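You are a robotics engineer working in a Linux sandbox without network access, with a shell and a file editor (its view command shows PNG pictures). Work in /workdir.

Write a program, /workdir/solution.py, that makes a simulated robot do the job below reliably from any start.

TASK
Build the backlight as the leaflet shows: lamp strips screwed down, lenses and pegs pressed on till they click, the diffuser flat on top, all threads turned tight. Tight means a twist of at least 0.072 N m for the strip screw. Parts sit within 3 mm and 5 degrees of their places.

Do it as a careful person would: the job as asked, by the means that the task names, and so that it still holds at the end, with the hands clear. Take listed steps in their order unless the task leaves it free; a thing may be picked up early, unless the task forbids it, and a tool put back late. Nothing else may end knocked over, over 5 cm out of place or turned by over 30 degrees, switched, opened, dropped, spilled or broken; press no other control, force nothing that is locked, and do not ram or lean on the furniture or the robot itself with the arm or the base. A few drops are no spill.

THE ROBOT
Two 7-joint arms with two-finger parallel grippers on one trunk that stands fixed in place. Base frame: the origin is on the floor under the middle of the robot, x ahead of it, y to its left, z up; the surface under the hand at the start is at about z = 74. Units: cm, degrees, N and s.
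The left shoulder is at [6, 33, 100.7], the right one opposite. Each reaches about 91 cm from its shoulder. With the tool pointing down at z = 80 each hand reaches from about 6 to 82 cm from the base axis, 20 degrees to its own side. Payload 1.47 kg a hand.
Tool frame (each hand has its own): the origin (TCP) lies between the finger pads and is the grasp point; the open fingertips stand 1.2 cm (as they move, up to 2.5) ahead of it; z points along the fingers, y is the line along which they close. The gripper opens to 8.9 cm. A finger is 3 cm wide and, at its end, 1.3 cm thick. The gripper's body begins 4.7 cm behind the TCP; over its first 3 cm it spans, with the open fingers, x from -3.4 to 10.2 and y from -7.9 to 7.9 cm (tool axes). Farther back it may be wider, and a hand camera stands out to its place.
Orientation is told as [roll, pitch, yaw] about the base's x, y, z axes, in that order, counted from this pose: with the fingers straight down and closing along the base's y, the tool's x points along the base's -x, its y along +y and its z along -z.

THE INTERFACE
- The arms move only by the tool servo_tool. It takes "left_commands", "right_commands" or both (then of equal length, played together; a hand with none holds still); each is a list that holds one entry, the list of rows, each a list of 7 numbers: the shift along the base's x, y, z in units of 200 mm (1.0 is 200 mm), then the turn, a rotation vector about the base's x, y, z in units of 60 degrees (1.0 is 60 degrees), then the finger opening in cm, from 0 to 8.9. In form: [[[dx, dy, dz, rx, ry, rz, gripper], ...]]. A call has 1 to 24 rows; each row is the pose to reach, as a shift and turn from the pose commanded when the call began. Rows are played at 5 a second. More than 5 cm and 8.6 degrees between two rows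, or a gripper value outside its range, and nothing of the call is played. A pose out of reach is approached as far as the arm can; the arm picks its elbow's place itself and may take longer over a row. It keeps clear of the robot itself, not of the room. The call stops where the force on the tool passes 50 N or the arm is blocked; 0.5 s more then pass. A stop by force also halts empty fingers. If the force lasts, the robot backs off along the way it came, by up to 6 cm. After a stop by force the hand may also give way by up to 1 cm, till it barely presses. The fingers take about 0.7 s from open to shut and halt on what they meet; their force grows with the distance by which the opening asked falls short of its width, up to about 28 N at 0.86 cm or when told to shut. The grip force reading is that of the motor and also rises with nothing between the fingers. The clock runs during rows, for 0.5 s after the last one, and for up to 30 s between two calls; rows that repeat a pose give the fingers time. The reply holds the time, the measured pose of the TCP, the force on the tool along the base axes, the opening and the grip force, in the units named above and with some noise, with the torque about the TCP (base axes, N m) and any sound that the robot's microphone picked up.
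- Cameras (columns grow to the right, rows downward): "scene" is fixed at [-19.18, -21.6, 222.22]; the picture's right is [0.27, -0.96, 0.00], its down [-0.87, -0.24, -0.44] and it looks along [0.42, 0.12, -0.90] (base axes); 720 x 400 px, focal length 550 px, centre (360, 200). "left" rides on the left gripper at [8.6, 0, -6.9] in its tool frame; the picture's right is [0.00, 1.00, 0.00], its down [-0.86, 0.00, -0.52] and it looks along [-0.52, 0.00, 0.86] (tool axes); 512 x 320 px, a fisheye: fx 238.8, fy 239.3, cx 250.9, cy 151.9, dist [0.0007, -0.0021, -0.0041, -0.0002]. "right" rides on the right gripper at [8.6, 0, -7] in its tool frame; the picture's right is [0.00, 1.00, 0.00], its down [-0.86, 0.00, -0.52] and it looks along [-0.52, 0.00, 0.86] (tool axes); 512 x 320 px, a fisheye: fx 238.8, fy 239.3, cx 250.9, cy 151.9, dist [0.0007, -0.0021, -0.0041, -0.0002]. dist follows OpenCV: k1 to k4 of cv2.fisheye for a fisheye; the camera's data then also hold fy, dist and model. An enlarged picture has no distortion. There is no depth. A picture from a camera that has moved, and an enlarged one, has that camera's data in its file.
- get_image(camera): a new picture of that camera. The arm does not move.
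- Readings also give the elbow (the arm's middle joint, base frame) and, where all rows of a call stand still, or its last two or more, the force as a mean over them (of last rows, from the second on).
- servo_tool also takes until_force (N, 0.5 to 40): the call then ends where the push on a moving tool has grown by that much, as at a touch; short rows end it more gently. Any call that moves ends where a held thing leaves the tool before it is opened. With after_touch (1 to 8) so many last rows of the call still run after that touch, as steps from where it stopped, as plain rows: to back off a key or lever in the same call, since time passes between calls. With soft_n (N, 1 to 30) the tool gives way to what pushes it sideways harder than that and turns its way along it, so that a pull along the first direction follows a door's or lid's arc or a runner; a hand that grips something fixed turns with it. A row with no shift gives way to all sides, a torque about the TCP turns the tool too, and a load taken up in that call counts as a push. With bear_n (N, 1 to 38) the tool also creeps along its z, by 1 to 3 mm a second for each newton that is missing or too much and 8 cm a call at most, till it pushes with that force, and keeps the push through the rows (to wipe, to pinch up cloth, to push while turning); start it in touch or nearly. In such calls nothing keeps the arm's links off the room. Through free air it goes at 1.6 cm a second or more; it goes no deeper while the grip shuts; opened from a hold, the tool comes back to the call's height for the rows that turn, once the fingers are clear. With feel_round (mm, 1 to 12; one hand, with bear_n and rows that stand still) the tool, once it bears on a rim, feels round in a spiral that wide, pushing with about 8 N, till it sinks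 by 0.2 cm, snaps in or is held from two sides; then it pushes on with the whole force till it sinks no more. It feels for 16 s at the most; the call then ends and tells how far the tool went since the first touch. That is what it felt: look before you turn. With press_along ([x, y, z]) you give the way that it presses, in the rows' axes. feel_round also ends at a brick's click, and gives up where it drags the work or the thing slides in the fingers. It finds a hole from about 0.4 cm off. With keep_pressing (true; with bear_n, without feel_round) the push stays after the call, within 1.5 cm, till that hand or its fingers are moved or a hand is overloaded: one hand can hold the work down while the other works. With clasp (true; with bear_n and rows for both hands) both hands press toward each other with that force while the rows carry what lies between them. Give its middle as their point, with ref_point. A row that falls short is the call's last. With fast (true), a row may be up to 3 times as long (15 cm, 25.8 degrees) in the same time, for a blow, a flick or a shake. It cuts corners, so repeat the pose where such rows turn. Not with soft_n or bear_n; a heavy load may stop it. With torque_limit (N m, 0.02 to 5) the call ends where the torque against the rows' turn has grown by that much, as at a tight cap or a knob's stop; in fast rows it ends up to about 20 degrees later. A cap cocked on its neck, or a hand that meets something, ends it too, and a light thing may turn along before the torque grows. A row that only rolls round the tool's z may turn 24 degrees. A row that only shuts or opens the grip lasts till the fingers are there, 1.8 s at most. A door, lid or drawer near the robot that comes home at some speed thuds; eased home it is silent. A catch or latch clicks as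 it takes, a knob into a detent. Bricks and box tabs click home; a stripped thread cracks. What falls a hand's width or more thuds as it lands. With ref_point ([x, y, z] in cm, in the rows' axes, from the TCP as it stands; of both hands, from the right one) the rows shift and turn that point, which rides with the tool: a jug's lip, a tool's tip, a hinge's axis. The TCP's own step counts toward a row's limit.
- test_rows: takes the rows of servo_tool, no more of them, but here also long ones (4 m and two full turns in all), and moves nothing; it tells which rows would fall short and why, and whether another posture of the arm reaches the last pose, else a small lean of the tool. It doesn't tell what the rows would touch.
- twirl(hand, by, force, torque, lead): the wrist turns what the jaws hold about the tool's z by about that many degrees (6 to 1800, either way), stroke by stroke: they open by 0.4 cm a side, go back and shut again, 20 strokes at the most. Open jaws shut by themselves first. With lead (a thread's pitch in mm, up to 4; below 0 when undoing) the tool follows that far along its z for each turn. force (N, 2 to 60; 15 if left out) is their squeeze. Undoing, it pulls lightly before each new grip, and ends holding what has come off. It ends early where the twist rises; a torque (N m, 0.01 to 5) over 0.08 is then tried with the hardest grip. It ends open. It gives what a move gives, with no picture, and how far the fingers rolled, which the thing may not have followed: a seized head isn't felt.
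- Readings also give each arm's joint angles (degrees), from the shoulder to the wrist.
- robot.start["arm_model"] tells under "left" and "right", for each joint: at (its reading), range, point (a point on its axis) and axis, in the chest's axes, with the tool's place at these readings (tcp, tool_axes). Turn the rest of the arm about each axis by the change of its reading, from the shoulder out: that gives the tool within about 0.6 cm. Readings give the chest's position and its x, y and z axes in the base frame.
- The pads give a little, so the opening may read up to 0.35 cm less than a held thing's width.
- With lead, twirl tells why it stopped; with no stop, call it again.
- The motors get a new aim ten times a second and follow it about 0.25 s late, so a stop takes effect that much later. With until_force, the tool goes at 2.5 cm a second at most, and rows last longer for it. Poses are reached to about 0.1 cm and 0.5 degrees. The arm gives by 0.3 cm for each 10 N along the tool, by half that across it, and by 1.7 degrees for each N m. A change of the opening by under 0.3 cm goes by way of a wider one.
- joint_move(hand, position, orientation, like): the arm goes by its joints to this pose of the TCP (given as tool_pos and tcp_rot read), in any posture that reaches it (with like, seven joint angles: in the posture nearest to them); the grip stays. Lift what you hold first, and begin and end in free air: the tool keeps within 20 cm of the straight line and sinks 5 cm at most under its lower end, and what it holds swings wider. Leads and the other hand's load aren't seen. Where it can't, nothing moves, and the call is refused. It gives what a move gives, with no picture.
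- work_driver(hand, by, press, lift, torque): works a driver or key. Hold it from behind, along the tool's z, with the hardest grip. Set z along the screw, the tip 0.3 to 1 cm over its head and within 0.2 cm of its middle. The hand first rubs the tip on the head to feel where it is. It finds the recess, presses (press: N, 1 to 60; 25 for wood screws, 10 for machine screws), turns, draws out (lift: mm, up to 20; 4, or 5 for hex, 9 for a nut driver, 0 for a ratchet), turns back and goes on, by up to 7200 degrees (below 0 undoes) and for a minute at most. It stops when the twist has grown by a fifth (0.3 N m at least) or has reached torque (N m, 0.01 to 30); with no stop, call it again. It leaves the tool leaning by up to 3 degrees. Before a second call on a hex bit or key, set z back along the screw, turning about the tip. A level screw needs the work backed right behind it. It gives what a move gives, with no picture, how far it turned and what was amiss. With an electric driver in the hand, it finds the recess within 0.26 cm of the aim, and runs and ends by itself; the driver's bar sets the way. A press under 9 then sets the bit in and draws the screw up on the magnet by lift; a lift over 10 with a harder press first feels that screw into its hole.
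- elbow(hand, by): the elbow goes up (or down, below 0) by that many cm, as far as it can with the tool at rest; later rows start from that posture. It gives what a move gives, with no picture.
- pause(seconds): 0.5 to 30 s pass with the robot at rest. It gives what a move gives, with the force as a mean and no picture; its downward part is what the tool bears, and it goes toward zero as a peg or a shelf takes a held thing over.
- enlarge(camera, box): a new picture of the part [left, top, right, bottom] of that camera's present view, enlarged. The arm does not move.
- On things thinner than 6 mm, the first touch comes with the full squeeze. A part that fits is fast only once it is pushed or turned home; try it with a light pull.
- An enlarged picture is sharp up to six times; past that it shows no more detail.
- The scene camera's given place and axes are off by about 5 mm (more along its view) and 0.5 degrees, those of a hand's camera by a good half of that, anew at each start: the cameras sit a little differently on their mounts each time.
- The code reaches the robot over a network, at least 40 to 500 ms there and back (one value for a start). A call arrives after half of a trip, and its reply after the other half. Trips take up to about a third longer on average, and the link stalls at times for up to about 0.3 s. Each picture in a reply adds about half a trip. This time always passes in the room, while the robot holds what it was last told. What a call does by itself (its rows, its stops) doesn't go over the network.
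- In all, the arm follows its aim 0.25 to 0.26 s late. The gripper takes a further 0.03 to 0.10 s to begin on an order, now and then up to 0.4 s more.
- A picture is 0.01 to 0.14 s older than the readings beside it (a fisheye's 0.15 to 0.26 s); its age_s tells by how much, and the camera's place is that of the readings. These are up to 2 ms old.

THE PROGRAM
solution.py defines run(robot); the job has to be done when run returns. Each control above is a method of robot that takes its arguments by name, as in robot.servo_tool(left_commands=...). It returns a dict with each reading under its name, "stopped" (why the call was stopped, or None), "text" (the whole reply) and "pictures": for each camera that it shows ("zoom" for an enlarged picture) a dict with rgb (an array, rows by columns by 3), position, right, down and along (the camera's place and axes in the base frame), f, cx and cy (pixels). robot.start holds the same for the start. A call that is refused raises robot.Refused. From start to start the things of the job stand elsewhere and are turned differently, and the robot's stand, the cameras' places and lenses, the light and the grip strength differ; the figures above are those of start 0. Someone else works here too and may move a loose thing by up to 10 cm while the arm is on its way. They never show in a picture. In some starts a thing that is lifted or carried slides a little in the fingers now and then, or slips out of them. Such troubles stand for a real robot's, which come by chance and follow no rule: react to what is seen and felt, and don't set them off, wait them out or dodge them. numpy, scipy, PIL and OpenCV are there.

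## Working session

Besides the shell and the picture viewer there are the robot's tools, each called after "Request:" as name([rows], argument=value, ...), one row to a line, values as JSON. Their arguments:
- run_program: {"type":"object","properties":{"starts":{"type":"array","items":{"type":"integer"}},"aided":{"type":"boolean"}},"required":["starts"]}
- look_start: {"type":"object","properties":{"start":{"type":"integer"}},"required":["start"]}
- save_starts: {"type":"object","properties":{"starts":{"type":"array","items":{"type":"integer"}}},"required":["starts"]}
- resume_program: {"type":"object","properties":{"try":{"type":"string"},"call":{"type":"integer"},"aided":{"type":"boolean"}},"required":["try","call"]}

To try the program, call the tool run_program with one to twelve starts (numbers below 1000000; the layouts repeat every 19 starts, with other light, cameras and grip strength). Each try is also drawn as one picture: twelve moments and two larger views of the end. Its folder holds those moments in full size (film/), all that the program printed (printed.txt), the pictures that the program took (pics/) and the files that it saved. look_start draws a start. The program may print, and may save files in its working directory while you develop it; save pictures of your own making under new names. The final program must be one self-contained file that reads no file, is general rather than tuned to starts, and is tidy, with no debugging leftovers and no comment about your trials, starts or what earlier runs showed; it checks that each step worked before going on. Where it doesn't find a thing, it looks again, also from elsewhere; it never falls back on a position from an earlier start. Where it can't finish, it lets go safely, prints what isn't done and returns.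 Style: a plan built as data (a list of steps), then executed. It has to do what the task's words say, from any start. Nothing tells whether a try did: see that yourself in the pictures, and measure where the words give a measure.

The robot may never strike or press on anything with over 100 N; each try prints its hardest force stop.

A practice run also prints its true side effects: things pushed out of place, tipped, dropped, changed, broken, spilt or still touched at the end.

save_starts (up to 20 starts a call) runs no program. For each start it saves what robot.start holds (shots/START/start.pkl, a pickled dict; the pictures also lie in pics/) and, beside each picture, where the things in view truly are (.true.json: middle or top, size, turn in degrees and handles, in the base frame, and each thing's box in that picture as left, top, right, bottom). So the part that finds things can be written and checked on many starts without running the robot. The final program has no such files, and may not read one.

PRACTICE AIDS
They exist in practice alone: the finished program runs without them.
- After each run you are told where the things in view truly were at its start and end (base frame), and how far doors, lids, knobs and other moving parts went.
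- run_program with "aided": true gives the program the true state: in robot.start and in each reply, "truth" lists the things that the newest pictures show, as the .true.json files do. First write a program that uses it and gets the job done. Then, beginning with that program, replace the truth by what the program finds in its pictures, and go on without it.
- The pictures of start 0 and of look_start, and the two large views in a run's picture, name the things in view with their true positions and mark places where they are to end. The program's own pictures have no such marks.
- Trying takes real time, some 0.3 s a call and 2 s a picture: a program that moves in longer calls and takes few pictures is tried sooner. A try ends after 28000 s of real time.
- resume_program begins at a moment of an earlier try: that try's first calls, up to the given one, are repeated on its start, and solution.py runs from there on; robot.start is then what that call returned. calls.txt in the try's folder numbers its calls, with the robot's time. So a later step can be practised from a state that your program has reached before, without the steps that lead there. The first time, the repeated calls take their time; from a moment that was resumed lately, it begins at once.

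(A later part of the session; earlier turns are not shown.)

Request:
run_program(starts=[96,97,98,100,101,102,103,105,107,110,111,113])

```text
start 96: the program ran to its end; ended at 1425 s after 838 calls; force stops 0; side effects: none; picture: runs/044_start96/film.png
truly, at the start (base frame, cm): backlight pan middle [39.3, -5.4, 76.0], turned -92.0 degrees; diffuser plate middle [42.7, -38.1, 77.1], turned -177.0 degrees; lamp strip middle [44.8, 35.7, 76.1], turned 0.0 degrees; lamp strip middle [44.8, 32.3, 76.1], turned 0.0 degrees; lamp lens middle [42.9, 28.9, 74.8], turned 131.0 degrees; lamp lens middle [57.9, 6.5, 74.4], turned 131.0 degrees; lamp lens middle [50.9, 41.1, 74.4], turned -19.0 degrees; lamp lens middle [56.9, 11.2, 74.4], turned -135.0 degrees; lamp lens middle [61.8, 30.5, 74.4], turned -32.0 degrees; lamp lens middle [27.5, 34.0, 74.4], turned -130.0 degrees; lamp lens middle [62.8, 26.0, 74.4], turned -67.0 degrees; lamp lens middle [57.8, 39.6, 74.4], turned 11.0 degrees; support peg middle [46.3, 41.0, 75.4], turned -58.0 degrees; support peg middle [32.0, 39.7, 75.4], turned 138.0 degrees; support peg middle [42.4, 24.2, 75.8], turned 96.0 degrees; support peg middle [36.4, 28.8, 75.8], turned -125.0 degrees
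truly, at the end (base frame, cm): backlight pan middle [39.4, -4.8, 76.0], turned -93.0 degrees; diffuser plate middle [39.4, -4.7, 77.3], turned -93.0 degrees; lamp strip middle [34.9, -4.6, 75.4], turned -93.0 degrees; lamp strip middle [43.9, -5.0, 75.4], turned -93.0 degrees; lamp lens middle [43.7, -8.6, 75.6], turned 139.0 degrees; lamp lens middle [34.4, -14.6, 75.6], turned 128.0 degrees; lamp lens middle [44.4, 5.0, 75.6], turned 179.0 degrees; lamp lens middle [43.4, -15.0, 75.6], turned -127.0 degrees; lamp lens middle [35.1, -1.0, 75.6], turned -124.0 degrees; lamp lens middle [44.1, -1.4, 75.6], turned 138.0 degrees; lamp lens middle [34.7, -8.2, 75.6], turned -160.0 degrees; lamp lens middle [35.4, 5.4, 75.6], turned 9.0 degrees; support peg middle [40.1, 7.6, 75.7], turned -59.0 degrees; support peg middle [39.7, -0.3, 75.7], turned 135.0 degrees; support peg middle [38.8, -17.3, 75.7], turned 104.0 degrees; support peg middle [39.2, -9.3, 75.7], turned -97.0 degrees

start 97: the program ran to its end; ended at 1702 s after 979 calls; force stops 0; side effects: none; picture: runs/044_start97/film.png
truly, at the start (base frame, cm): backlight pan middle [39.0, -15.4, 76.0], turned -95.0 degrees; diffuser plate middle [40.8, -48.0, 77.1], turned -180.0 degrees; lamp strip middle [39.8, 25.7, 76.1], turned 0.0 degrees; lamp strip middle [39.8, 22.3, 76.1], turned 0.0 degrees; strip screw middle [37.6, 12.1, 74.9], turned -92.0 degrees; lamp lens middle [34.6, 29.5, 74.4], turned 29.0 degrees; lamp lens middle [21.9, 2.2, 74.4], turned 93.0 degrees; lamp lens middle [56.7, 10.0, 74.4], turned 69.0 degrees; lamp lens middle [54.8, -6.3, 74.4], turned 103.0 degrees; lamp lens middle [23.2, -1.8, 74.4], turned -164.0 degrees; lamp lens middle [47.5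, 31.0, 74.4], turned -47.0 degrees; lamp lens middle [48.0, 19.9, 74.8], turned -157.0 degrees; lamp lens middle [55.4, -19.2, 74.4], turned 132.0 degrees; support peg middle [57.5, 23.9, 75.4], turned -76.0 degrees; support peg middle [22.2, 21.9, 75.4], turned -60.0 degrees; support peg middle [57.8, 1.3, 75.4], turned -151.0 degrees
truly, at the end (base frame, cm): backlight pan middle [39.3, -15.6, 76.0], turned -96.0 degrees; diffuser plate middle [40.8, -48.0, 77.1], turned -180.0 degrees; lamp strip middle [43.8, -16.1, 75.4], turned -96.0 degrees; lamp strip middle [34.9, -15.2, 75.4], turned -96.0 degrees; strip screw middle [43.8, -16.1, 74.9], turned 121.0 degrees; strip screw middle [34.8, -15.2, 74.9], turned 29.0 degrees; lamp lens middle [35.9, -5.2, 75.6], turned 23.0 degrees; lamp lens middle [43.4, -19.6, 75.6], turned 168.0 degrees; lamp lens middle [35.2, -11.6, 75.6], turned -25.0 degrees; lamp lens middle [42.8, -26.0, 75.7], turned -77.0 degrees; lamp lens middle [34.5, -18.7, 75.6], turned -107.0 degrees; lamp lens middle [44.8, -6.1, 75.6], turned 127.0 degrees; lamp lens middle [44.2, -12.5, 75.6], turned -171.0 degrees; lamp lens middle [33.9, -25.1, 75.6], turned 66.0 degrees; support peg middle [40.6, -3.2, 75.7], turned -172.0 degrees; support peg middle [22.2, 21.9, 75.4], turned -60.0 degrees
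press a lens on: the fingers did not shut on the thing as they should
press a peg in: the right arm fell short
while recovering: the right arm fell short
press a peg in: the right arm fell short
while recovering: the right arm fell short
press a peg in: the right arm fell short
while recovering: the right arm fell short
press a peg in: the right arm fell short
while recovering: the right arm fell short
press a peg in: the right arm fell short
while recovering: the right arm fell short
press a peg in: the right arm fell short
while recovering: the right arm fell short
press a peg in: the right arm fell short
while recovering: the right arm fell short
press a peg in: the right arm fell short
while recovering: the right arm fell short
press a peg in: the right arm fell short
while recovering: the right arm fell short
press a peg in: the right arm fell short
while recovering: the right arm fell short
Not done: press a peg in
Not done: press a peg in
Not done: press a peg in
Not done: lay the diffuser on top
Not done: seat the diffuser between the guides

start 98: the program ran to its end; ended at 2546 s after 741 calls; force stops 0; side effects: none; picture: runs/044_start98/film.png
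truly, at the start (base frame, cm): backlight pan middle [42.4, -9.8, 76.0], turned -89.0 degrees; diffuser plate middle [45.8, -43.0, 77.1], turned -180.0 degrees; lamp strip middle [44.8, 30.7, 76.1], turned 0.0 degrees; lamp strip middle [44.8, 27.3, 76.1], turned 0.0 degrees; lamp lens middle [47.8, 33.9, 74.4], turned -156.0 degrees; lamp lens middle [27.8, 31.7, 74.4], turned -126.0 degrees; lamp lens middle [27.7, 13.8, 74.4], turned 124.0 degrees; lamp lens middle [32.3, 22.3, 74.8], turned 16.0 degrees; lamp lens middle [27.6, -8.5, 74.4], turned -159.0 degrees; lamp lens middle [40.7, 24.8, 74.8], turned -90.0 degrees; lamp lens middle [62.1, 18.6, 74.4], turned 152.0 degrees; lamp lens middle [31.4, 12.3, 74.8], turned 172.0 degrees; support peg middle [65.9, 22.1, 75.0], turned 143.0 degrees; support peg middle [59.7, 13.0, 75.8], turned -18.0 degrees; support peg middle [60.0, -6.7, 75.4], turned 149.0 degrees; support peg middle [27.2, 27.5, 75.4], turned -120.0 degrees
truly, at the end (base frame, cm): backlight pan middle [42.6, -9.3, 76.0], turned -90.0 degrees; diffuser plate middle [45.8, -43.0, 77.1], turned -180.0 degrees; lamp strip middle [47.2, -9.2, 75.4], turned -90.0 degrees; lamp strip middle [38.2, -9.3, 75.4], turned -90.0 degrees; lamp lens middle [47.8, 33.9, 74.4], turned -156.0 degrees; lamp lens middle [27.8, 31.7, 74.4], turned -126.0 degrees; lamp lens middle [27.7, 13.8, 74.4], turned 124.0 degrees; lamp lens middle [32.3, 22.3, 74.8], turned 16.0 degrees; lamp lens middle [27.6, -8.5, 74.4], turned -159.0 degrees; lamp lens middle [40.7, 24.8, 74.8], turned -90.0 degrees; lamp lens middle [62.1, 18.6, 74.4], turned 152.0 degrees; lamp lens middle [31.4, 12.3, 74.8], turned 171.0 degrees; support peg middle [65.9, 22.1, 75.0], turned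 143.0 degrees; support peg middle [59.7, 13.0, 75.8], turned -18.0 degrees; support peg middle [60.0, -6.7, 75.4], turned 149.0 degrees; support peg middle [27.2, 27.5, 75.4], turned -120.0 degrees
turn a screw tight: the right hand lost what it held
turn a screw tight: it is not where it was seen
turn a screw tight: it is not where it was seen
turn a screw tight: it is not where it was seen
turn a screw tight: it is not where it was seen
turn a screw tight: it is not where it was seen
turn a screw tight: it is not where it was seen
turn a screw tight: it is not where it was seen
turn a screw tight: it is not where it was seen
turn a screw tight: it is not where it was seen
Not done: turn a screw tight
Not done: turn a screw tight
Not done: put the screwdriver back
Not done: press a lens on
Not done: press a lens on
Not done: press a lens on
Not done: press a lens on
Not done: press a lens on
Not done: press a lens on
Not done: press a lens on
Not done: press a lens on
Not done: press a peg in
Not done: press a peg in
Not done: press a peg in
Not done: press a peg in
Not done: lay the diffuser on top
Not done: seat the diffuser between the guides

start 100: the program ran to its end; ended at 1540 s after 918 calls; force stops 0; side effects: none; picture: runs/044_start100/film.png
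truly, at the start (base frame, cm): backlight pan middle [39.3, -22.5, 76.0], turned -90.0 degrees; diffuser plate middle [44.5, -53.7, 77.1], turned -179.0 degrees; lamp strip middle [44.8, 20.7, 76.1], turned 0.0 degrees; lamp strip middle [44.8, 17.3, 76.1], turned 0.0 degrees; lamp lens middle [62.4, 20.0, 74.4], turned 0.0 degrees; lamp lens middle [49.9, 15.2, 74.8], turned -132.0 degrees; lamp lens middle [27.3, 8.8, 74.4], turned 93.0 degrees; lamp lens middle [41.5, 24.3, 74.4], turned -133.0 degrees; lamp lens middle [57.5, -7.3, 74.4], turned -148.0 degrees; lamp lens middle [61.8, 10.2, 74.4], turned 74.0 degrees; lamp lens middle [58.1, -16.3, 74.4], turned 66.0 degrees; lamp lens middle [37.8, 8.2, 74.8], turned -134.0 degrees; support peg middle [67.1, 9.1, 75.8], turned 52.0 degrees; support peg middle [35.2, 25.0, 75.4], turned 72.0 degrees; support peg middle [43.0, 11.7, 75.8], turned -133.0 degrees; support peg middle [55.3, -20.0, 75.4], turned -81.0 degrees
truly, at the end (base frame, cm): backlight pan middle [38.4, -23.3, 76.0], turned -92.0 degrees; diffuser plate middle [38.3, -23.2, 77.3], turned -91.0 degrees; lamp strip middle [42.9, -23.4, 75.4], turned -92.0 degrees; lamp strip middle [33.9, -23.2, 75.4], turned -92.0 degrees; lamp lens middle [34.2, -13.2, 75.6], turned -92.0 degrees; lamp lens middle [43.0, -19.8, 75.6], turned -119.0 degrees; lamp lens middle [42.7, -27.0, 75.6], turned 1.0 degrees; lamp lens middle [43.2, -13.4, 75.6], turned 46.0 degrees; lamp lens middle [42.6, -33.4, 75.6], turned -149.0 degrees; lamp lens middle [34.0, -19.6, 75.6], turned -17.0 degrees; lamp lens middle [33.6, -33.2, 75.6], turned 64.0 degrees; lamp lens middle [33.8, -26.8, 75.6], turned -126.0 degrees; support peg middle [38.2, -27.8, 75.7],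 turned -28.0 degrees; support peg middle [38.7, -10.8, 75.7], turned 70.0 degrees; support peg middle [38.5, -18.8, 75.7], turned -146.0 degrees; support peg middle [38.0, -35.8, 75.7], turned -123.0 degrees

start 101: the program ran to its end; ended at 1526 s after 888 calls; force stops 0; side effects: none; picture: runs/044_start101/film.png
truly, at the start (base frame, cm): backlight pan middle [47.3, -16.0, 76.0], turned -90.0 degrees; diffuser plate middle [47.5, -48.5, 77.1], turned 174.0 degrees; lamp strip middle [49.8, 25.7, 76.1], turned 0.0 degrees; lamp strip middle [49.8, 22.3, 76.1], turned 0.0 degrees; lamp lens middle [68.5, 9.5, 74.4], turned 134.0 degrees; lamp lens middle [49.5, 13.6, 74.8], turned -73.0 degrees; lamp lens middle [61.9, 1.7, 74.4], turned -124.0 degrees; lamp lens middle [66.2, -6.9, 74.4], turned 35.0 degrees; lamp lens middle [42.0, 13.9, 74.8], turned 67.0 degrees; lamp lens middle [40.0, 29.6, 74.4], turned -72.0 degrees; lamp lens middle [32.9, 1.0, 74.4], turned 17.0 degrees; lamp lens middle [35.1, 18.9, 74.8], turned 91.0 degrees; support peg middle [32.2, -3.5, 75.4], turned -112.0 degrees; support peg middle [65.6, -14.1, 75.4], turned 124.0 degrees; support peg middle [66.5, 15.2, 75.4], turned 124.0 degrees; support peg middle [65.7, -27.7, 75.4], turned 0.0 degrees
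truly, at the end (base frame, cm): backlight pan middle [47.9, -15.7, 76.0], turned -91.0 degrees; diffuser plate middle [48.0, -15.6, 77.3], turned -91.0 degrees; lamp strip middle [43.4, -15.6, 75.4], turned -91.0 degrees; lamp strip middle [52.4, -15.8, 75.4], turned -91.0 degrees; lamp lens middle [43.2, -25.6, 75.6], turned 43.0 degrees; lamp lens middle [43.5, -12.0, 75.6], turned -74.0 degrees; lamp lens middle [52.3, -19.4, 75.6], turned -55.0 degrees; lamp lens middle [52.2, -25.8, 75.6], turned -34.0 degrees; lamp lens middle [52.5, -12.2, 75.6], turned 77.0 degrees; lamp lens middle [52.6, -5.8, 75.6], turned 95.0 degrees; lamp lens middle [43.3, -19.2, 75.6], turned -27.0 degrees; lamp lens middle [43.6, -5.6, 75.6], turned 1.0 degrees; support peg middle [48.0, -11.2, 75.7], turned -103.0 degrees; support peg middle [47.8, -20.2, 75.8], turned 64.0 degrees; support peg middle [47.7, -28.2, 75.7], turned -60.0 degrees; diffuser rest middle [47.5, -48.5, 75.5], turned -96.0 degrees

start 102: the program ran to its end; ended at 1751 s after 977 calls; force stops 0; side effects: none; picture: runs/044_start102/film.png
truly, at the start (base frame, cm): backlight pan middle [42.1, -14.8, 76.0], turned -90.0 degrees; diffuser plate middle [42.3, -48.8, 77.1], turned 169.0 degrees; lamp strip middle [44.8, 25.7, 76.1], turned 0.0 degrees; lamp strip middle [44.8, 22.3, 76.1], turned 0.0 degrees; strip screw middle [62.9, 21.0, 74.5], turned -4.0 degrees; strip screw middle [63.3, 14.5, 74.5], turned 21.0 degrees; lamp lens middle [27.1, 24.0, 74.4], turned -79.0 degrees; lamp lens middle [60.1, -1.7, 74.4], turned -90.0 degrees; lamp lens middle [27.3, 8.0, 74.4], turned 72.0 degrees; lamp lens middle [51.2, 30.7, 74.4], turned 159.0 degrees; lamp lens middle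 [31.1, 10.4, 74.8], turned -92.0 degrees; lamp lens middle [33.5, 29.5, 74.4], turned 32.0 degrees; lamp lens middle [60.6, -21.7, 74.4], turned -64.0 degrees; lamp lens middle [60.9, -7.8, 74.4], turned 42.0 degrees; support peg middle [32.3, 16.6, 75.8], turned 71.0 degrees; support peg middle [27.2, -10.1, 75.4], turned -7.0 degrees
truly, at the end (base frame, cm): backlight pan middle [42.2, -15.0, 76.0], turned -93.0 degrees; diffuser plate middle [42.2, -14.9, 77.3], turned -93.0 degrees; lamp strip middle [46.7, -15.2, 75.4], turned -93.0 degrees; lamp strip middle [37.7, -14.7, 75.4], turned -93.0 degrees; lamp lens middle [46.9, -11.6, 75.6], turned -172.0 degrees; lamp lens middle [37.5, -18.3, 75.6], turned -83.0 degrees; lamp lens middle [46.5, -18.8, 75.6], turned -22.0 degrees; lamp lens middle [47.3, -5.2, 75.6], turned -4.0 degrees; lamp lens middle [37.9, -11.1, 75.6], turned -96.0 degrees; lamp lens middle [38.3, -4.7, 75.6], turned 29.0 degrees; lamp lens middle [37.1, -24.7, 75.6], turned -128.0 degrees; lamp lens middle [46.1, -25.2, 75.6], turned -12.0 degrees; support peg middle [42.5, -10.5, 75.7], turned -164.0 degrees; support peg middle [41.5, -27.5, 75.7], turned -90.0 degrees; support peg middle [42.9, -2.5, 75.7], turned 170.0 degrees; support peg middle [41.9, -19.5, 75.7], turned 84.0 degrees

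start 103: the program ran to its end; ended at 1744 s after 969 calls; force stops 0; side effects: sk spray tipped; sk brush tipped; sk blower tipped; sk swabs tipped; sk blower was pushed out of place; sk spray was pushed out of place; picture: runs/044_start103/film.png
truly, at the start (base frame, cm): backlight pan middle [37.3, -21.0, 76.0], turned -90.0 degrees; diffuser plate middle [39.6, -51.9, 77.1], turned -180.0 degrees; lamp strip middle [39.8, 20.7, 76.1], turned 0.0 degrees; lamp strip middle [39.8, 17.3, 76.1], turned 0.0 degrees; strip screw middle [24.6, 24.4, 74.5], turned -72.0 degrees; lamp lens middle [26.5, 3.2, 74.8], turned -118.0 degrees; lamp lens middle [30.4, 15.3, 74.8], turned 103.0 degrees; lamp lens middle [40.9, 8.8, 74.8], turned 66.0 degrees; lamp lens middle [56.4, -4.6, 74.4], turned -144.0 degrees; lamp lens middle [30.6, 27.3, 74.4], turned 143.0 degrees; lamp lens middle [57.7, 17.2, 74.4], turned -17.0 degrees; lamp lens middle [53.6, -28.8, 74.4], turned 26.0 degrees; lamp lens middle [51.7, -3.4, 74.4], turned -48.0 degrees; support peg middle [23.0, -5.5, 75.4], turned 63.0 degrees; support peg middle [56.2, -11.4, 75.4], turned -95.0 degrees; support peg middle [43.4, 24.5, 75.4], turned -18.0 degrees
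truly, at the end (base frame, cm): backlight pan middle [41.7, -50.7, 76.0], turned -75.0 degrees; diffuser plate middle [49.5, -78.3, 77.1], turned -165.0 degrees; lamp strip middle [46.0, -49.5, 75.4], turned -75.0 degrees; lamp strip middle [37.3, -51.9, 75.4], turned -75.0 degrees; strip screw middle [46.0, -49.5, 74.9], turned 84.0 degrees; strip screw middle [37.3, -51.8, 74.9], turned 154.0 degrees; lamp lens middle [36.1, -32.2, 74.8], turned -102.0 degrees; lamp lens middle [34.7, -42.2, 75.6], turned -173.0 degrees; lamp lens middle [45.1, -46.0, 75.6], turned 171.0 degrees; lamp lens middle [61.7, -27.5, 74.4], turned -55.0 degrees; lamp lens middle [30.6, 27.3, 74.4], turned 143.0 degrees; lamp lens middle [43.4, -39.8, 75.6], turned -91.0 degrees; lamp lens middle [53.6, -29.7, 74.4], turned 39.0 degrees; lamp lens middle [57.1, -28.7, 74.4], turned 28.0 degrees; support peg middle [23.0, -5.5, 75.4], turned 63.0 degrees; support peg middle [60.4, -31.8, 74.6], turned -76.0 degrees
press a lens on: the fingers did not shut on the thing as they should
press a lens on: the fingers did not shut on the thing as they should
press a lens on: the fingers did not shut on the thing as they should
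press a lens on: the fingers did not shut on the thing as they should
press a lens on: the fingers did not shut on the thing as they should
press a lens on: the left hand lost what it held
press a lens on: the fingers could not get round it
press a lens on: the fingers did not shut on the thing as they should
press a lens on: the right hand lost what it held
press a lens on: the fingers could not get round it
Not done: press a lens on
Not done: press a lens on
Not done: press a lens on
Not done: press a lens on
Not done: press a lens on
Not done: press a peg in
Not done: press a peg in
Not done: press a peg in
Not done: press a peg in
Not done: lay the diffuser on top
Not done: seat the diffuser between the guides

start 105: the program ran to its end; ended at 2662 s after 1388 calls; force stops 0; side effects: none; picture: runs/044_start105/film.png
truly, at the start (base frame, cm): backlight pan middle [38.2, -25.2, 76.0], turned -91.0 degrees; diffuser plate middle [42.4, -58.5, 77.1], turned 175.0 degrees; lamp strip middle [44.8, 15.7, 76.1], turned 0.0 degrees; lamp strip middle [44.8, 12.3, 76.1], turned 0.0 degrees; lamp lens middle [27.4, 15.1, 74.4], turned 75.0 degrees; lamp lens middle [57.6, 19.4, 74.4], turned 42.0 degrees; lamp lens middle [34.9, 21.1, 74.4], turned -131.0 degrees; lamp lens middle [61.6, -21.8, 74.4], turned -168.0 degrees; lamp lens middle [27.8, 11.2, 74.4], turned -21.0 degrees; lamp lens middle [53.4, 21.2, 74.4], turned 98.0 degrees; lamp lens middle [44.7, 20.1, 74.4], turned 172.0 degrees; lamp lens middle [61.9, -30.8, 74.4], turned 80.0 degrees; support peg middle [54.8, -15.1, 75.4], turned 143.0 degrees; support peg middle [29.9, 20.8, 75.4], turned 44.0 degrees; support peg middle [59.0, -3.9, 75.8], turned -84.0 degrees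; cross screwdriver middle [44.8, -1.7, 75.9], turned 0.0 degrees
truly, at the end (base frame, cm): backlight pan middle [38.0, -25.2, 76.0], turned -92.0 degrees; diffuser plate middle [42.4, -58.5, 77.1], turned 175.0 degrees; lamp strip middle [42.5, -25.4, 75.4], turned -92.0 degrees; lamp strip middle [33.5, -25.0, 75.4], turned -92.0 degrees; lamp lens middle [42.4, -28.9, 75.6], turned -16.0 degrees; lamp lens middle [33.7, -21.4, 75.6], turned 40.0 degrees; lamp lens middle [33.9, -15.0, 75.6], turned -103.0 degrees; lamp lens middle [42.1, -35.3, 75.6], turned -59.0 degrees; lamp lens middle [33.3, -28.6, 75.6], turned -113.0 degrees; lamp lens middle [42.9, -15.4, 75.6], turned 6.0 degrees; lamp lens middle [42.7, -21.8, 75.6], turned 170.0 degrees; lamp lens middle [33.1, -35.0, 75.6], turned 139.0 degrees; support peg middle [37.8, -29.7, 75.7], turned 131.0 degrees; support peg middle [35.6, -14.1, 75.5], turned -140.0 degrees; support peg middle [38.5, -12.7, 75.7], turned 33.0 degrees; support peg middle [38.2, -20.7, 75.7], turned -87.0 degrees
press a peg in: the left hand lost what it held
press a peg in: no loose one was found
press a peg in: no loose one was found
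press a peg in: no loose one was found
press a peg in: no loose one was found
press a peg in: no loose one was found
press a peg in: no loose one was found
press a peg in: no loose one was found
press a peg in: no loose one was found
press a peg in: no loose one was found
Not done: press a peg in
Not done: lay the diffuser on top
Not done: seat the diffuser between the guides

start 107: the program ran to its end; ended at 1760 s after 931 calls; force stops 0; side effects: none; picture: runs/044_start107/film.png
truly, at the start (base frame, cm): backlight pan middle [38.2, -15.7, 76.0], turned -87.0 degrees; diffuser plate middle [38.0, -47.1, 77.1], turned -180.0 degrees; lamp strip middle [39.8, 25.7, 76.1], turned 0.0 degrees; lamp strip middle [39.8, 22.3, 76.1], turned 0.0 degrees; strip screw middle [34.6, 12.1, 74.9], turned 6.0 degrees; lamp lens middle [33.7, 17.8, 74.8], turned -80.0 degrees; lamp lens middle [33.7, 30.0, 74.4], turned -111.0 degrees; lamp lens middle [28.6, 29.5, 74.4], turned -86.0 degrees; lamp lens middle [60.2, 12.2, 75.2], turned 180.0 degrees; lamp lens middle [27.3, 13.5, 74.8], turned 90.0 degrees; lamp lens middle [46.9, 30.7, 74.4], turned 59.0 degrees; lamp lens middle [56.6, -3.0, 74.4], turned 25.0 degrees; lamp lens middle [22.1, 14.1, 74.4], turned 11.0 degrees; support peg middle [30.3, 16.5, 75.8], turned 146.0 degrees; support peg middle [52.6, -16.4, 75.4], turned -80.0 degrees; support peg middle [60.4, 20.1, 75.8], turned -140.0 degrees
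truly, at the end (base frame, cm): backlight pan middle [38.2, -15.6, 76.0], turned -91.0 degrees; diffuser plate middle [38.0, -47.1, 77.1], turned -180.0 degrees; lamp strip middle [42.7, -15.7, 75.4], turned -91.0 degrees; lamp strip middle [33.7, -15.5, 75.4], turned -91.0 degrees; strip screw middle [33.7, -15.5, 74.9], turned -74.0 degrees; lamp lens middle [33.8, -11.9, 75.6], turned -2.0 degrees; lamp lens middle [33.9, -5.5, 75.6], turned -111.0 degrees; lamp lens middle [42.8, -12.1, 75.6], turned -94.0 degrees; lamp lens middle [42.5, -25.7, 75.6], turned -96.0 degrees; lamp lens middle [33.6, -19.1, 75.6], turned 59.0 degrees; lamp lens middle [42.9, -5.7, 75.6], turned -102.0 degrees; lamp lens middle [33.5, -25.5, 75.6], turned -47.0 degrees; lamp lens middle [42.6, -19.3, 75.6], turned -79.0 degrees; support peg middle [38.3, -11.1, 75.7], turned -155.0 degrees; support peg middle [38.0, -28.1, 75.7], turned 100.0 degrees; support peg middle [38.4, -3.1, 75.7], turned 129.0 degrees
lay the diffuser on top: the right arm fell short
while recovering: the right arm fell short
lay the diffuser on top: the right arm fell short
while recovering: the right arm fell short
lay the diffuser on top: the right arm fell short
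while recovering: the right arm fell short
lay the diffuser on top: the right arm fell short
while recovering: the right arm fell short
lay the diffuser on top: the right arm fell short
while recovering: the right arm fell short
lay the diffuser on top: the right arm fell short
while recovering: the right arm fell short
lay the diffuser on top: the right arm fell short
while recovering: the right arm fell short
lay the diffuser on top: the right arm fell short
while recovering: the right arm fell short
lay the diffuser on top: the right arm fell short
while recovering: the right arm fell short
lay the diffuser on top: the right arm fell short
while recovering: the right arm fell short
Not done: lay the diffuser on top
Not done: seat the diffuser between the guides

start 110: the program ran to its end; ended at 1519 s after 855 calls; force stops 0; side effects: none; picture: runs/044_start110/film.png
truly, at the start (base frame, cm): backlight pan middle [41.2, -6.5, 76.0], turned -91.0 degrees; diffuser plate middle [45.0, -37.7, 77.1], turned 179.0 degrees; lamp strip middle [44.8, 35.7, 76.1], turned 0.0 degrees; lamp strip middle [44.8, 32.3, 76.1], turned 0.0 degrees; lamp lens middle [44.5, 27.7, 74.8], turned -35.0 degrees; lamp lens middle [59.1, 5.1, 74.4], turned -31.0 degrees; lamp lens middle [61.3, -1.4, 74.4], turned -128.0 degrees; lamp lens middle [27.3, 29.9, 74.4], turned -37.0 degrees; lamp lens middle [57.5, 11.1, 74.4], turned 12.0 degrees; lamp lens middle [27.4, 19.7, 74.4], turned 84.0 degrees; lamp lens middle [47.2, 40.8, 74.4], turned -105.0 degrees; lamp lens middle [56.6, -0.1, 74.4], turned 127.0 degrees; support peg middle [62.1, 10.3, 75.4], turned -82.0 degrees; support peg middle [59.9, 22.1, 75.8], turned -117.0 degrees; support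 peg middle [27.3, 16.3, 75.4], turned -126.0 degrees; support peg middle [62.0, 30.5, 75.4], turned -139.0 degrees
truly, at the end (base frame, cm): backlight pan middle [41.4, -6.8, 76.0], turned -91.0 degrees; diffuser plate middle [41.3, -6.7, 77.3], turned -91.0 degrees; lamp strip middle [45.9, -6.8, 75.4], turned -91.0 degrees; lamp strip middle [36.9, -6.7, 75.4], turned -91.0 degrees; lamp lens middle [45.9, -3.2, 75.6], turned -136.0 degrees; lamp lens middle [36.8, -10.3, 75.6], turned -32.0 degrees; lamp lens middle [36.8, -16.7, 75.6], turned -58.0 degrees; lamp lens middle [37.0, 3.3, 75.6], turned -128.0 degrees; lamp lens middle [45.9, -10.4, 75.6], turned -119.0 degrees; lamp lens middle [36.9, -3.1, 75.6], turned -7.0 degrees; lamp lens middle [46.0, 3.2, 75.6], turned 75.0 degrees; lamp lens middle [45.8, -16.8, 75.6], turned 126.0 degrees; support peg middle [41.3, -19.3, 75.7], turned -83.0 degrees; support peg middle [41.4, -2.3, 75.7], turned 163.0 degrees; support peg middle [41.3, -11.3, 75.7], turned -36.0 degrees; support peg middle [41.5, 5.7, 75.7], turned 130.0 degrees

start 111: the program ran to its end; ended at 2011 s after 1199 calls; force stops 0; side effects: none; picture: runs/044_start111/film.png
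truly, at the start (base frame, cm): backlight pan middle [44.1, -20.7, 76.0], turned -92.0 degrees; diffuser plate middle [44.9, -53.5, 77.1], turned -179.0 degrees; lamp strip middle [44.8, 20.7, 76.1], turned 0.0 degrees; lamp strip middle [44.8, 17.3, 76.1], turned 0.0 degrees; lamp lens middle [34.9, 7.8, 74.8], turned 34.0 degrees; lamp lens middle [45.5, 24.0, 74.4], turned 92.0 degrees; lamp lens middle [53.3, 23.9, 74.4], turned 62.0 degrees; lamp lens middle [34.8, 13.3, 74.8], turned -5.0 degrees; lamp lens middle [27.4, -4.9, 74.4], turned -101.0 degrees; lamp lens middle [63.2, -12.3, 74.4], turned -146.0 degrees; lamp lens middle [59.3, -13.8, 74.4], turned -81.0 degrees; lamp lens middle [32.5, 24.5, 74.4], turned 60.0 degrees; support peg middle [29.7, 13.1, 75.8], turned -10.0 degrees; support peg middle [39.0, 10.9, 75.8], turned -21.0 degrees; support peg middle [27.2, 17.6, 75.4], turned 145.0 degrees; lamp parts tray middle [44.8, 11.5, 74.8], turned -90.0 degrees
truly, at the end (base frame, cm): backlight pan middle [43.9, -20.9, 76.0], turned -94.0 degrees; diffuser plate middle [43.8, -20.7, 77.3], turned -94.0 degrees; lamp strip middle [39.5, -20.5, 75.4], turned -94.0 degrees; lamp strip middle [48.4, -21.1, 75.4], turned -94.0 degrees; lamp lens middle [48.2, -24.7, 75.6], turned -170.0 degrees; lamp lens middle [40.1, -10.6, 75.6], turned 89.0 degrees; lamp lens middle [48.7, -17.5, 75.6], turned 53.0 degrees; lamp lens middle [39.7, -16.9, 75.6], turned 33.0 degrees; lamp lens middle [39.2, -24.1, 75.6], turned -175.0 degrees; lamp lens middle [47.8, -31.1, 75.7], turned 131.0 degrees; lamp lens middle [38.8, -30.5, 75.6], turned -84.0 degrees; lamp lens middle [49.1, -11.1, 75.6], turned -126.0 degrees; support peg middle [44.2, -16.4,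 75.7], turned -13.0 degrees; support peg middle [43.1, -33.3, 75.7], turned 105.0 degrees; support peg middle [44.7, -8.4, 75.7], turned 51.0 degrees; diffuser rest middle [44.9, -53.5, 75.5], turned -89.0 degrees
turn a screw tight: it does not get tight

start 113: the program ran to its end; ended at 1655 s after 840 calls; force stops 0; side effects: none; picture: runs/044_start113/film.png
truly, at the start (base frame, cm): backlight pan middle [42.3, -6.0, 76.0], turned -90.0 degrees; diffuser plate middle [44.1, -38.9, 77.1], turned 174.0 degrees; lamp strip middle [44.8, 35.7, 76.1], turned 0.0 degrees; lamp strip middle [44.8, 32.3, 76.1], turned 0.0 degrees; lamp lens middle [59.0, 8.9, 74.4], turned -143.0 degrees; lamp lens middle [27.7, 20.7, 74.4], turned 173.0 degrees; lamp lens middle [56.9, 3.5, 74.4], turned -151.0 degrees; lamp lens middle [31.1, 22.4, 74.8], turned -89.0 degrees; lamp lens middle [28.2, 8.1, 74.4], turned -73.0 degrees; lamp lens middle [33.7, 39.5, 74.4], turned 142.0 degrees; lamp lens middle [60.2, 13.1, 74.4], turned -8.0 degrees; lamp lens middle [28.4, 1.8, 74.4], turned -84.0 degrees; support peg middle [62.0, 22.8, 75.4], turned -149.0 degrees; support peg middle [58.3, -4.3, 75.4], turned 9.0 degrees; support peg middle [63.2, 16.4, 75.4], turned 96.0 degrees; support peg middle [62.3, 34.6, 75.4], turned -171.0 degrees
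truly, at the end (base frame, cm): backlight pan middle [39.8, -8.6, 77.7], turned -81.0 degrees; diffuser plate middle [44.3, -39.3, 77.1], turned 175.0 degrees; lamp strip middle [35.4, -9.3, 77.3], turned -81.0 degrees; lamp strip middle [44.3, -7.9, 76.9], turned -81.0 degrees; strip screw middle [44.3, -7.9, 76.8], turned 53.0 degrees; lamp lens middle [59.0, 8.9, 74.4], turned -143.0 degrees; lamp lens middle [27.7, 20.7, 74.4], turned 173.0 degrees; lamp lens middle [56.7, 3.5, 74.4], turned -153.0 degrees; lamp lens middle [31.1, 22.4, 74.8], turned -89.0 degrees; lamp lens middle [28.7, 7.8, 74.4], turned -73.0 degrees; lamp lens middle [33.7, 39.5, 74.4], turned 142.0 degrees; lamp lens middle [60.2, 13.1, 74.4], turned -8.0 degrees; lamp lens middle [28.9, 1.4, 74.4], turned -84.0 degrees; support peg middle [62.0, 22.8, 75.4], turned -149.0 degrees; support peg middle [58.3, -4.3, 75.4], turned 9.0 degrees; support peg middle [63.2, 16.4, 75.4], turned 96.0 degrees
start a screw by hand: the right hand lost what it held
start a screw by hand: the left arm is held up
start a screw by hand: the left arm is held up
start a screw by hand: the left arm is held up
start a screw by hand: the left arm is held up
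start a screw by hand: the left arm is held up
start a screw by hand: the left arm is held up
start a screw by hand: the left arm is held up
start a screw by hand: the left arm is held up
start a screw by hand: the right hand lost what it held
Not done: start a screw by hand
Not done: spin a screw down
Not done: spin a screw down
Not done: turn a screw tight
Not done: turn a screw tight
Not done: put the screwdriver back
Not done: press a lens on
Not done: press a lens on
Not done: press a lens on
Not done: press a lens on
Not done: press a lens on
Not done: press a lens on
Not done: press a lens on
Not done: press a lens on
Not done: press a peg in
Not done: press a peg in
Not done: press a peg in
Not done: press a peg in
Not done: lay the diffuser on top
Not done: seat the diffuser between the guides
```

```bash
cd /workdir; ls runs | tail -15; wc -l src/final/*.py; cat src/final/c_arm.py
```

```text
043_start10
043_start3
043_start6
044_start100
044_start101
044_start102
044_start103
044_start105
044_start107
044_start110
044_start111
044_start113
044_start96
044_start97
044_start98
   336 src/final/a_vision.py
   189 src/final/b_things.py
   264 src/final/c_arm.py
   324 src/final/d_job.py
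   291 src/final/e_take.py
   635 src/final/f_steps.py
    50 src/final/g_run.py
    71 src/final/z_dev.py
  2160 total
# ---------------------------------------------------------------- an arm

OPEN = 8.9
FINGER_HALF_WIDTH = 1.6
FLIP = np.diag([1.0, -1.0, -1.0])


def tip_length(opening):
    """How far the fingertips stand ahead of the TCP."""
    return 5.5 * np.sqrt(1 - ((opening - 1.8) / 11) ** 2) - 3.0


@cache
def hand_points(width, play):
    """Points on the hand, in the tool's frame, as its fingers shut on a thing of this width."""
    across = np.linspace(*span(FINGER_HALF_WIDTH), 22)
    outline = [(x, up) for x in across for up in (0, 1)]
    outline += [(x, up) for x in span(FINGER_HALF_WIDTH) for up in np.r_[0.15:1.8:0.15, 2:7:0.5]]
    fingers = [(x, side * y / 2, tip_length(2) - up) for x, up in outline for side in (-1, 1)
               for y in np.linspace(width, width + play + (1.5 if up < 1 else 2.6), 4)]
    body = [(x, y, -4.3) for x in (-3.6, 0, 3.6) for y in np.linspace(-8.8, 8.8, 13)]
    camera = [(11.2, y, z) for y in (-3, 0, 3) for z in (-4.5, -9)]
    wrist = [5 * heading(angle) - Z * z for angle in range(0, 360, 30) for z in (10, 15, 20)]
    return np.array(fingers + body + camera + wrist)


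def downward(at, yaw):
    """The tool pointing down, with its camera on the side toward `yaw`."""
    return Frame(at, turn(Z * yaw) @ FLIP)


def lies_flat(pose):
    return abs(pose[3]) > 30


class Arm:
    """Moves one arm. A pose is x, y, z, roll, pitch and a yaw that counts the wrist's windings."""

    WRIST_RANGE = 155  # either way, with the tool pointing down

    def __init__(self, robot, side):
        self.robot, self.side, self.sign = robot, side, 1 if side == "left" else -1
        self.shoulder = np.array([6.0, 33.0 * self.sign, 100.7])
        self.fix = np.zeros(6)  # the correction of its camera's mounting
        self.grip = OPEN
        self.load = self.held = None  # the shape in the fingers, and its frame in the tool's
        self.lean = 0  # the tool's lean at which that thing can be set down
        self.clicked = False
        self.read(robot.start)
        self.eye = View(robot.get_image(camera=side)["pictures"][side])
        self.eye.camera = self.tool.inverse() @ self.eye.camera

    def read(self, reply):
        self.reply = reply  #D
        at, angles, self.joints, self.opening, self.force = (
            reply[f"{self.side}_{name}"]
            for name in ("tool_pos", "tcp_rot", "joint angles", "opening", "contact_force"))
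        turned = Rotation.from_euler("xyz", angles, degrees=True).as_matrix()
        self.tool = Frame(at, turned @ np.diag([-1.0, 1.0, -1.0]))
        self.pose = self.pose_of(self.tool, self.sign * self.joints[6])
        self.clicked |= "heard: snap" in reply["text"]

    def outward(self, point):
        return bearing(point - self.shoulder)

    def pose_of(self, tool, winding=None):
        """The wrist is wound least with the tool down, but far round with the hand lying flat."""
        pose = np.r_[tool.at, Rotation.from_matrix(tool.axes @ FLIP).as_euler("xyz", degrees=True)]
        if winding is None:
            winding = 170 * self.sign * lies_flat(pose)
        return np.r_[pose[:5], wrap(pose[5], self.outward(tool.at) + winding)]

    def margin(self, *points):
        """By how much the worst of these points lies within the reach of the upright tool."""
        distance = apart(points, self.shoulder)
        return min(distance.min() - 23, 71 - distance.max())

    def slack(self, tool):
        """How much farther out the wrist could go."""
        return 71 - apart(tool(Z * -20), self.shoulder)

    def within(self, point, nearest, farthest):
        """The point, moved into this range of distances from the shoulder."""
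        distance = apart(point, self.shoulder)
        return point + heading(self.outward(point)) * (np.clip(distance, nearest, farthest) - distance)

    def can_face(self, tool):
        winding = wrap(tool.yaw - self.outward(tool.at))
        return abs(winding) < self.WRIST_RANGE and not lies_flat(self.pose_of(tool))

    def rows(self, poses, grips=None):
        turns = Rotation.from_euler("xyz", np.array(poses)[:, 3:], degrees=True)
        turns = turns * Rotation.from_euler("xyz", self.pose[3:], degrees=True).inv()
        shifts = np.array(poses)[:, :3] - self.pose[:3]
        grips = grips or [self.grip] * len(poses)
        rows = np.c_[shifts / 20, turns.as_rotvec(degrees=True) / 60, grips]
        return {f"{self.side}_commands": [rows.tolist()]}

    def servo(self, poses, grips=None, **options):
        """Plays one call; tells whether it ended at the force or the torque that was asked."""
        try:
            reply = self.robot.servo_tool(**self.rows(poses, grips), **options)
        except self.robot.Refused as refusal:
            raise Mishap(f"the {self.side} arm's move was refused: {refusal}")
        self.read(reply)
        self.say(options) if options or reply["stopped"] or "heard" in reply["text"] else None  #D
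        dropped = "left the tool" in reply["text"]
        self.check_load(dropped)
        if dropped:  # the robot tells late of a loss that is known already
            return self.servo(poses, grips, **options)
        expected = "feel_round" in options and "it sank" in reply["text"]
        check(not reply["stopped"] or "asked" in reply["stopped"] or expected, reply["stopped"])
        return bool(reply["stopped"])

    def follow(self, stops, step=4.5, swing=8.0, rest=1, **options):
        """Goes through these poses; tells whether it ended early, as `options` ask."""
        while True:
            poses = [self.pose]
            for stop in stops:
                change = stop - poses[-1]
                count = max(0.5, np.linalg.norm(change[:3]) / step, abs(change[3:]).sum() / swing)
                poses += list(np.linspace(poses[-1], stop, int(np.ceil(count)) + 1)[1:])
            poses = poses[1:] + poses[-1:] * rest
            batch, stops = (poses, []) if len(poses) <= 24 else (poses[:20], poses[20:len(poses) - rest])
            if self.servo(batch, **options):
                return True
            miss = batch[-1] - self.pose
            log("   SHORT", self.pose, batch[-1], np.array(self.joints), [l for l in self.reply["text"].split("\n") if "hand" in l]) if np.linalg.norm(miss[:3]) > 2 or abs(wrap(miss[3:])).max() > 20 else None  #D
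            check(np.linalg.norm(miss[:3]) < 2 and abs(wrap(miss[3:])).max() < 20,
                  f"the {self.side} arm fell short")
            if not stops:
                return False

    def move(self, *tools, **options):
        return self.follow([self.pose_of(tool) for tool in tools], **options)

    def shift(self, vector, **options):
        return self.follow([self.pose + np.r_[vector, 0, 0, 0]], **options)

    @property
    def overhang(self):
        """How far a held screwdriver stands out beyond the fingertips."""
        return max(0, (self.held @ DRIVER_TIP).at[2] - tip_length(2)) if self.load is DRIVER else 0

    def route(self, tool, height):
        """Up to `height` at least, across with little lean and wide of the shoulder, and down."""
        height += self.overhang
        end = self.pose_of(tool)
        start, over = self.pose.copy(), end.copy()
        top = max(start[2], end[2], height)
        start[2], over[2] = np.clip([start[2] + 6, end[2] + 6], height, top)
        start[:3] -= heading(self.outward(start[:3])) * max(0, 3 - self.slack(self.tool))
        first, last = (np.r_[self.within(p[:3], 25, 70), p[3], np.clip(p[4], -20, 1), p[5]]
                       for p in (start, over))
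        nearest = min(32, apart([first, last], self.shoulder).mean())
        middle = (first + last) / 2
        middle[:3] = self.within(np.r_[middle[:2], top], nearest, 70)
        stops = [start, first, middle, last, over, end]
        return [a for a, b in zip(stops, stops[1:]) if (a != b).any()] + [end]

    def raise_elbow(self):
        """The elbow drifts down as the hand goes to and fro, and the wrist loses range by that."""
        if abs(self.joints[4]) > 35 and self.tool.tilt > 155:
            was = self.joints  #D
            with suppress(self.robot.Refused):
                self.read(self.robot.elbow(hand=self.side, by=30))
            log("   elbow", self.side, np.array(was), np.array(self.joints))  #D

    def travel(self, tool, height, grip=None):
        self.grip = self.grip if grip is None else grip
        self.raise_elbow()
        self.follow(self.route(tool, height), step=3 if self.load else 4.5, rest=2)
        self.raise_elbow()

    def reaches(self, *tools):
        """Asks the robot whether the arm can go to the first pose and on through the others."""
        stops = [self.pose, *self.route(tools[0], 0), *map(self.pose_of, tools[1:])]
        poses = [pose for a, b in zip(stops, stops[1:]) for pose in np.linspace(a, b, 4)[1:]]
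        reply = self.robot.test_rows(**self.rows(poses))
        log("   REFUSED", self.side, self.pose, self.reply[self.side + "_joint angles"], stops[-1], reply["text"][:400].replace("\n", "|")) if "would fall short" in reply["text"] else None  #D
        return "would fall short" not in reply["text"]

    def settle(self, tool, within=0.05):
        """Creeps onto the pose, since the joints stick a little."""
        for _ in range(6):
            miss = self.pose_of(tool) - self.pose
            if np.linalg.norm(miss * [1, 1, 1, 0.05, 0.05, 0.1]) < within:
                break
            self.follow([self.pose + 0.6 * miss], rest=0)
        log("   settled", _, self.pose_of(tool) - self.pose)  #D
        check(np.linalg.norm(tool.at - self.tool.at) < 0.25, f"the {self.side} arm is held up")

    def point(self, tip, target):
        """Creeps till `tip`, which is given in the tool's frame, is at the target."""
        for _ in range(10):
            miss = target - self.tool(tip)
            if np.linalg.norm(miss) < 0.07:
                break
            self.shift(0.6 * miss, rest=0)
        log("   pointed", _, target - self.tool(tip))  #D

    def set_grip(self, opening):
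        self.grip = opening
        self.servo([self.pose] * 3)

    def grasp(self, shape, frame, *widths):
        """Shuts on the thing at `frame`, which the fingers then centre; it may have these widths."""
        self.held = self.tool.inverse() @ frame
        self.held.at[1] *= abs(self.held.at[1]) > 0.3
        self.set_grip(max(0, min(widths) - 1.2))
        log("   grasp", self.opening, np.array(widths), self.held.at)  #D
        slack = 0.4 if shape in (STRIP, DRIVER) else min(0.2, min(widths) / 2)
        if not min(widths) - slack < self.opening < max(widths) + slack:
            self.release(max(widths) + 1.0)
            raise Mishap("the fingers did not shut on the thing as they should")
        self.load = shape

    def lift(self):
        if self.shift(Z * 3, step=1.0, until_force=4.5):
            self.release(self.opening + 1.0)
            raise Stuck("it does not come loose")

    def revolve(self, point, angle, step, **options):
        """Turns the tool about the plumb line through the point; tells whether it ended early."""
        pivot, angles = Frame(point), np.linspace(0, angle, int(np.ceil(abs(angle) / step)) + 1)
        return self.move(*[pivot.moved(rotation=Z * angle) @ pivot.inverse() @ self.tool
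                           for angle in angles[1:]], **options)

    def check_load(self, dropped=False):
        if self.load and (dropped or self.opening < self.grip + 0.1):
            self.load = None
            raise Mishap(f"the {self.side} hand lost what it held")

    def release(self, opening):
        self.load = None
        self.set_grip(opening)

    def zoom(self, point, size):
        """An enlarged picture of about `size` cm round the point."""
        point = self.tool.local(point)
        middle, half = self.eye.project(point), max(16, size * self.eye.scale(point) / 2)
        limits = np.tile(self.eye.rgb.shape[1::-1], 2)
        box = np.rint(np.r_[middle - half, middle + half].clip(0, limits)).astype(int)
        check((box[2:] - box[:2]).min() > 10, "the place to look at is out of sight")
        reply = self.robot.enlarge(camera=self.side, box=box.tolist())
        return View(reply["pictures"]["zoom"], self.fix)

    def peer(self, point, distance):
        """Brings the camera straight over the point, with the wrist at a comfortable place."""
        def effort(yaw):
            wrist = point - 11 * heading(yaw)
            return (max(0, abs(apart(wrist, self.shoulder) - 47) - 9) + max(0, 30 - wrist[0])
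                    + abs(yaw - self.pose[5]) / 60)

        yaw = min(self.outward(point) + np.arange(-120, 121, 15), key=effort)
        axes = turn(Z * yaw) @ turn(Y * -19) @ FLIP
        tool = Frame(point + Z * distance - axes @ self.eye.camera.at, axes)
        self.travel(tool, 0, None if self.load else OPEN)

    def park(self):
        spot = self.shoulder + [24, 22 * self.sign, 0]
        self.travel(downward(spot, self.outward(spot)), 0)
```

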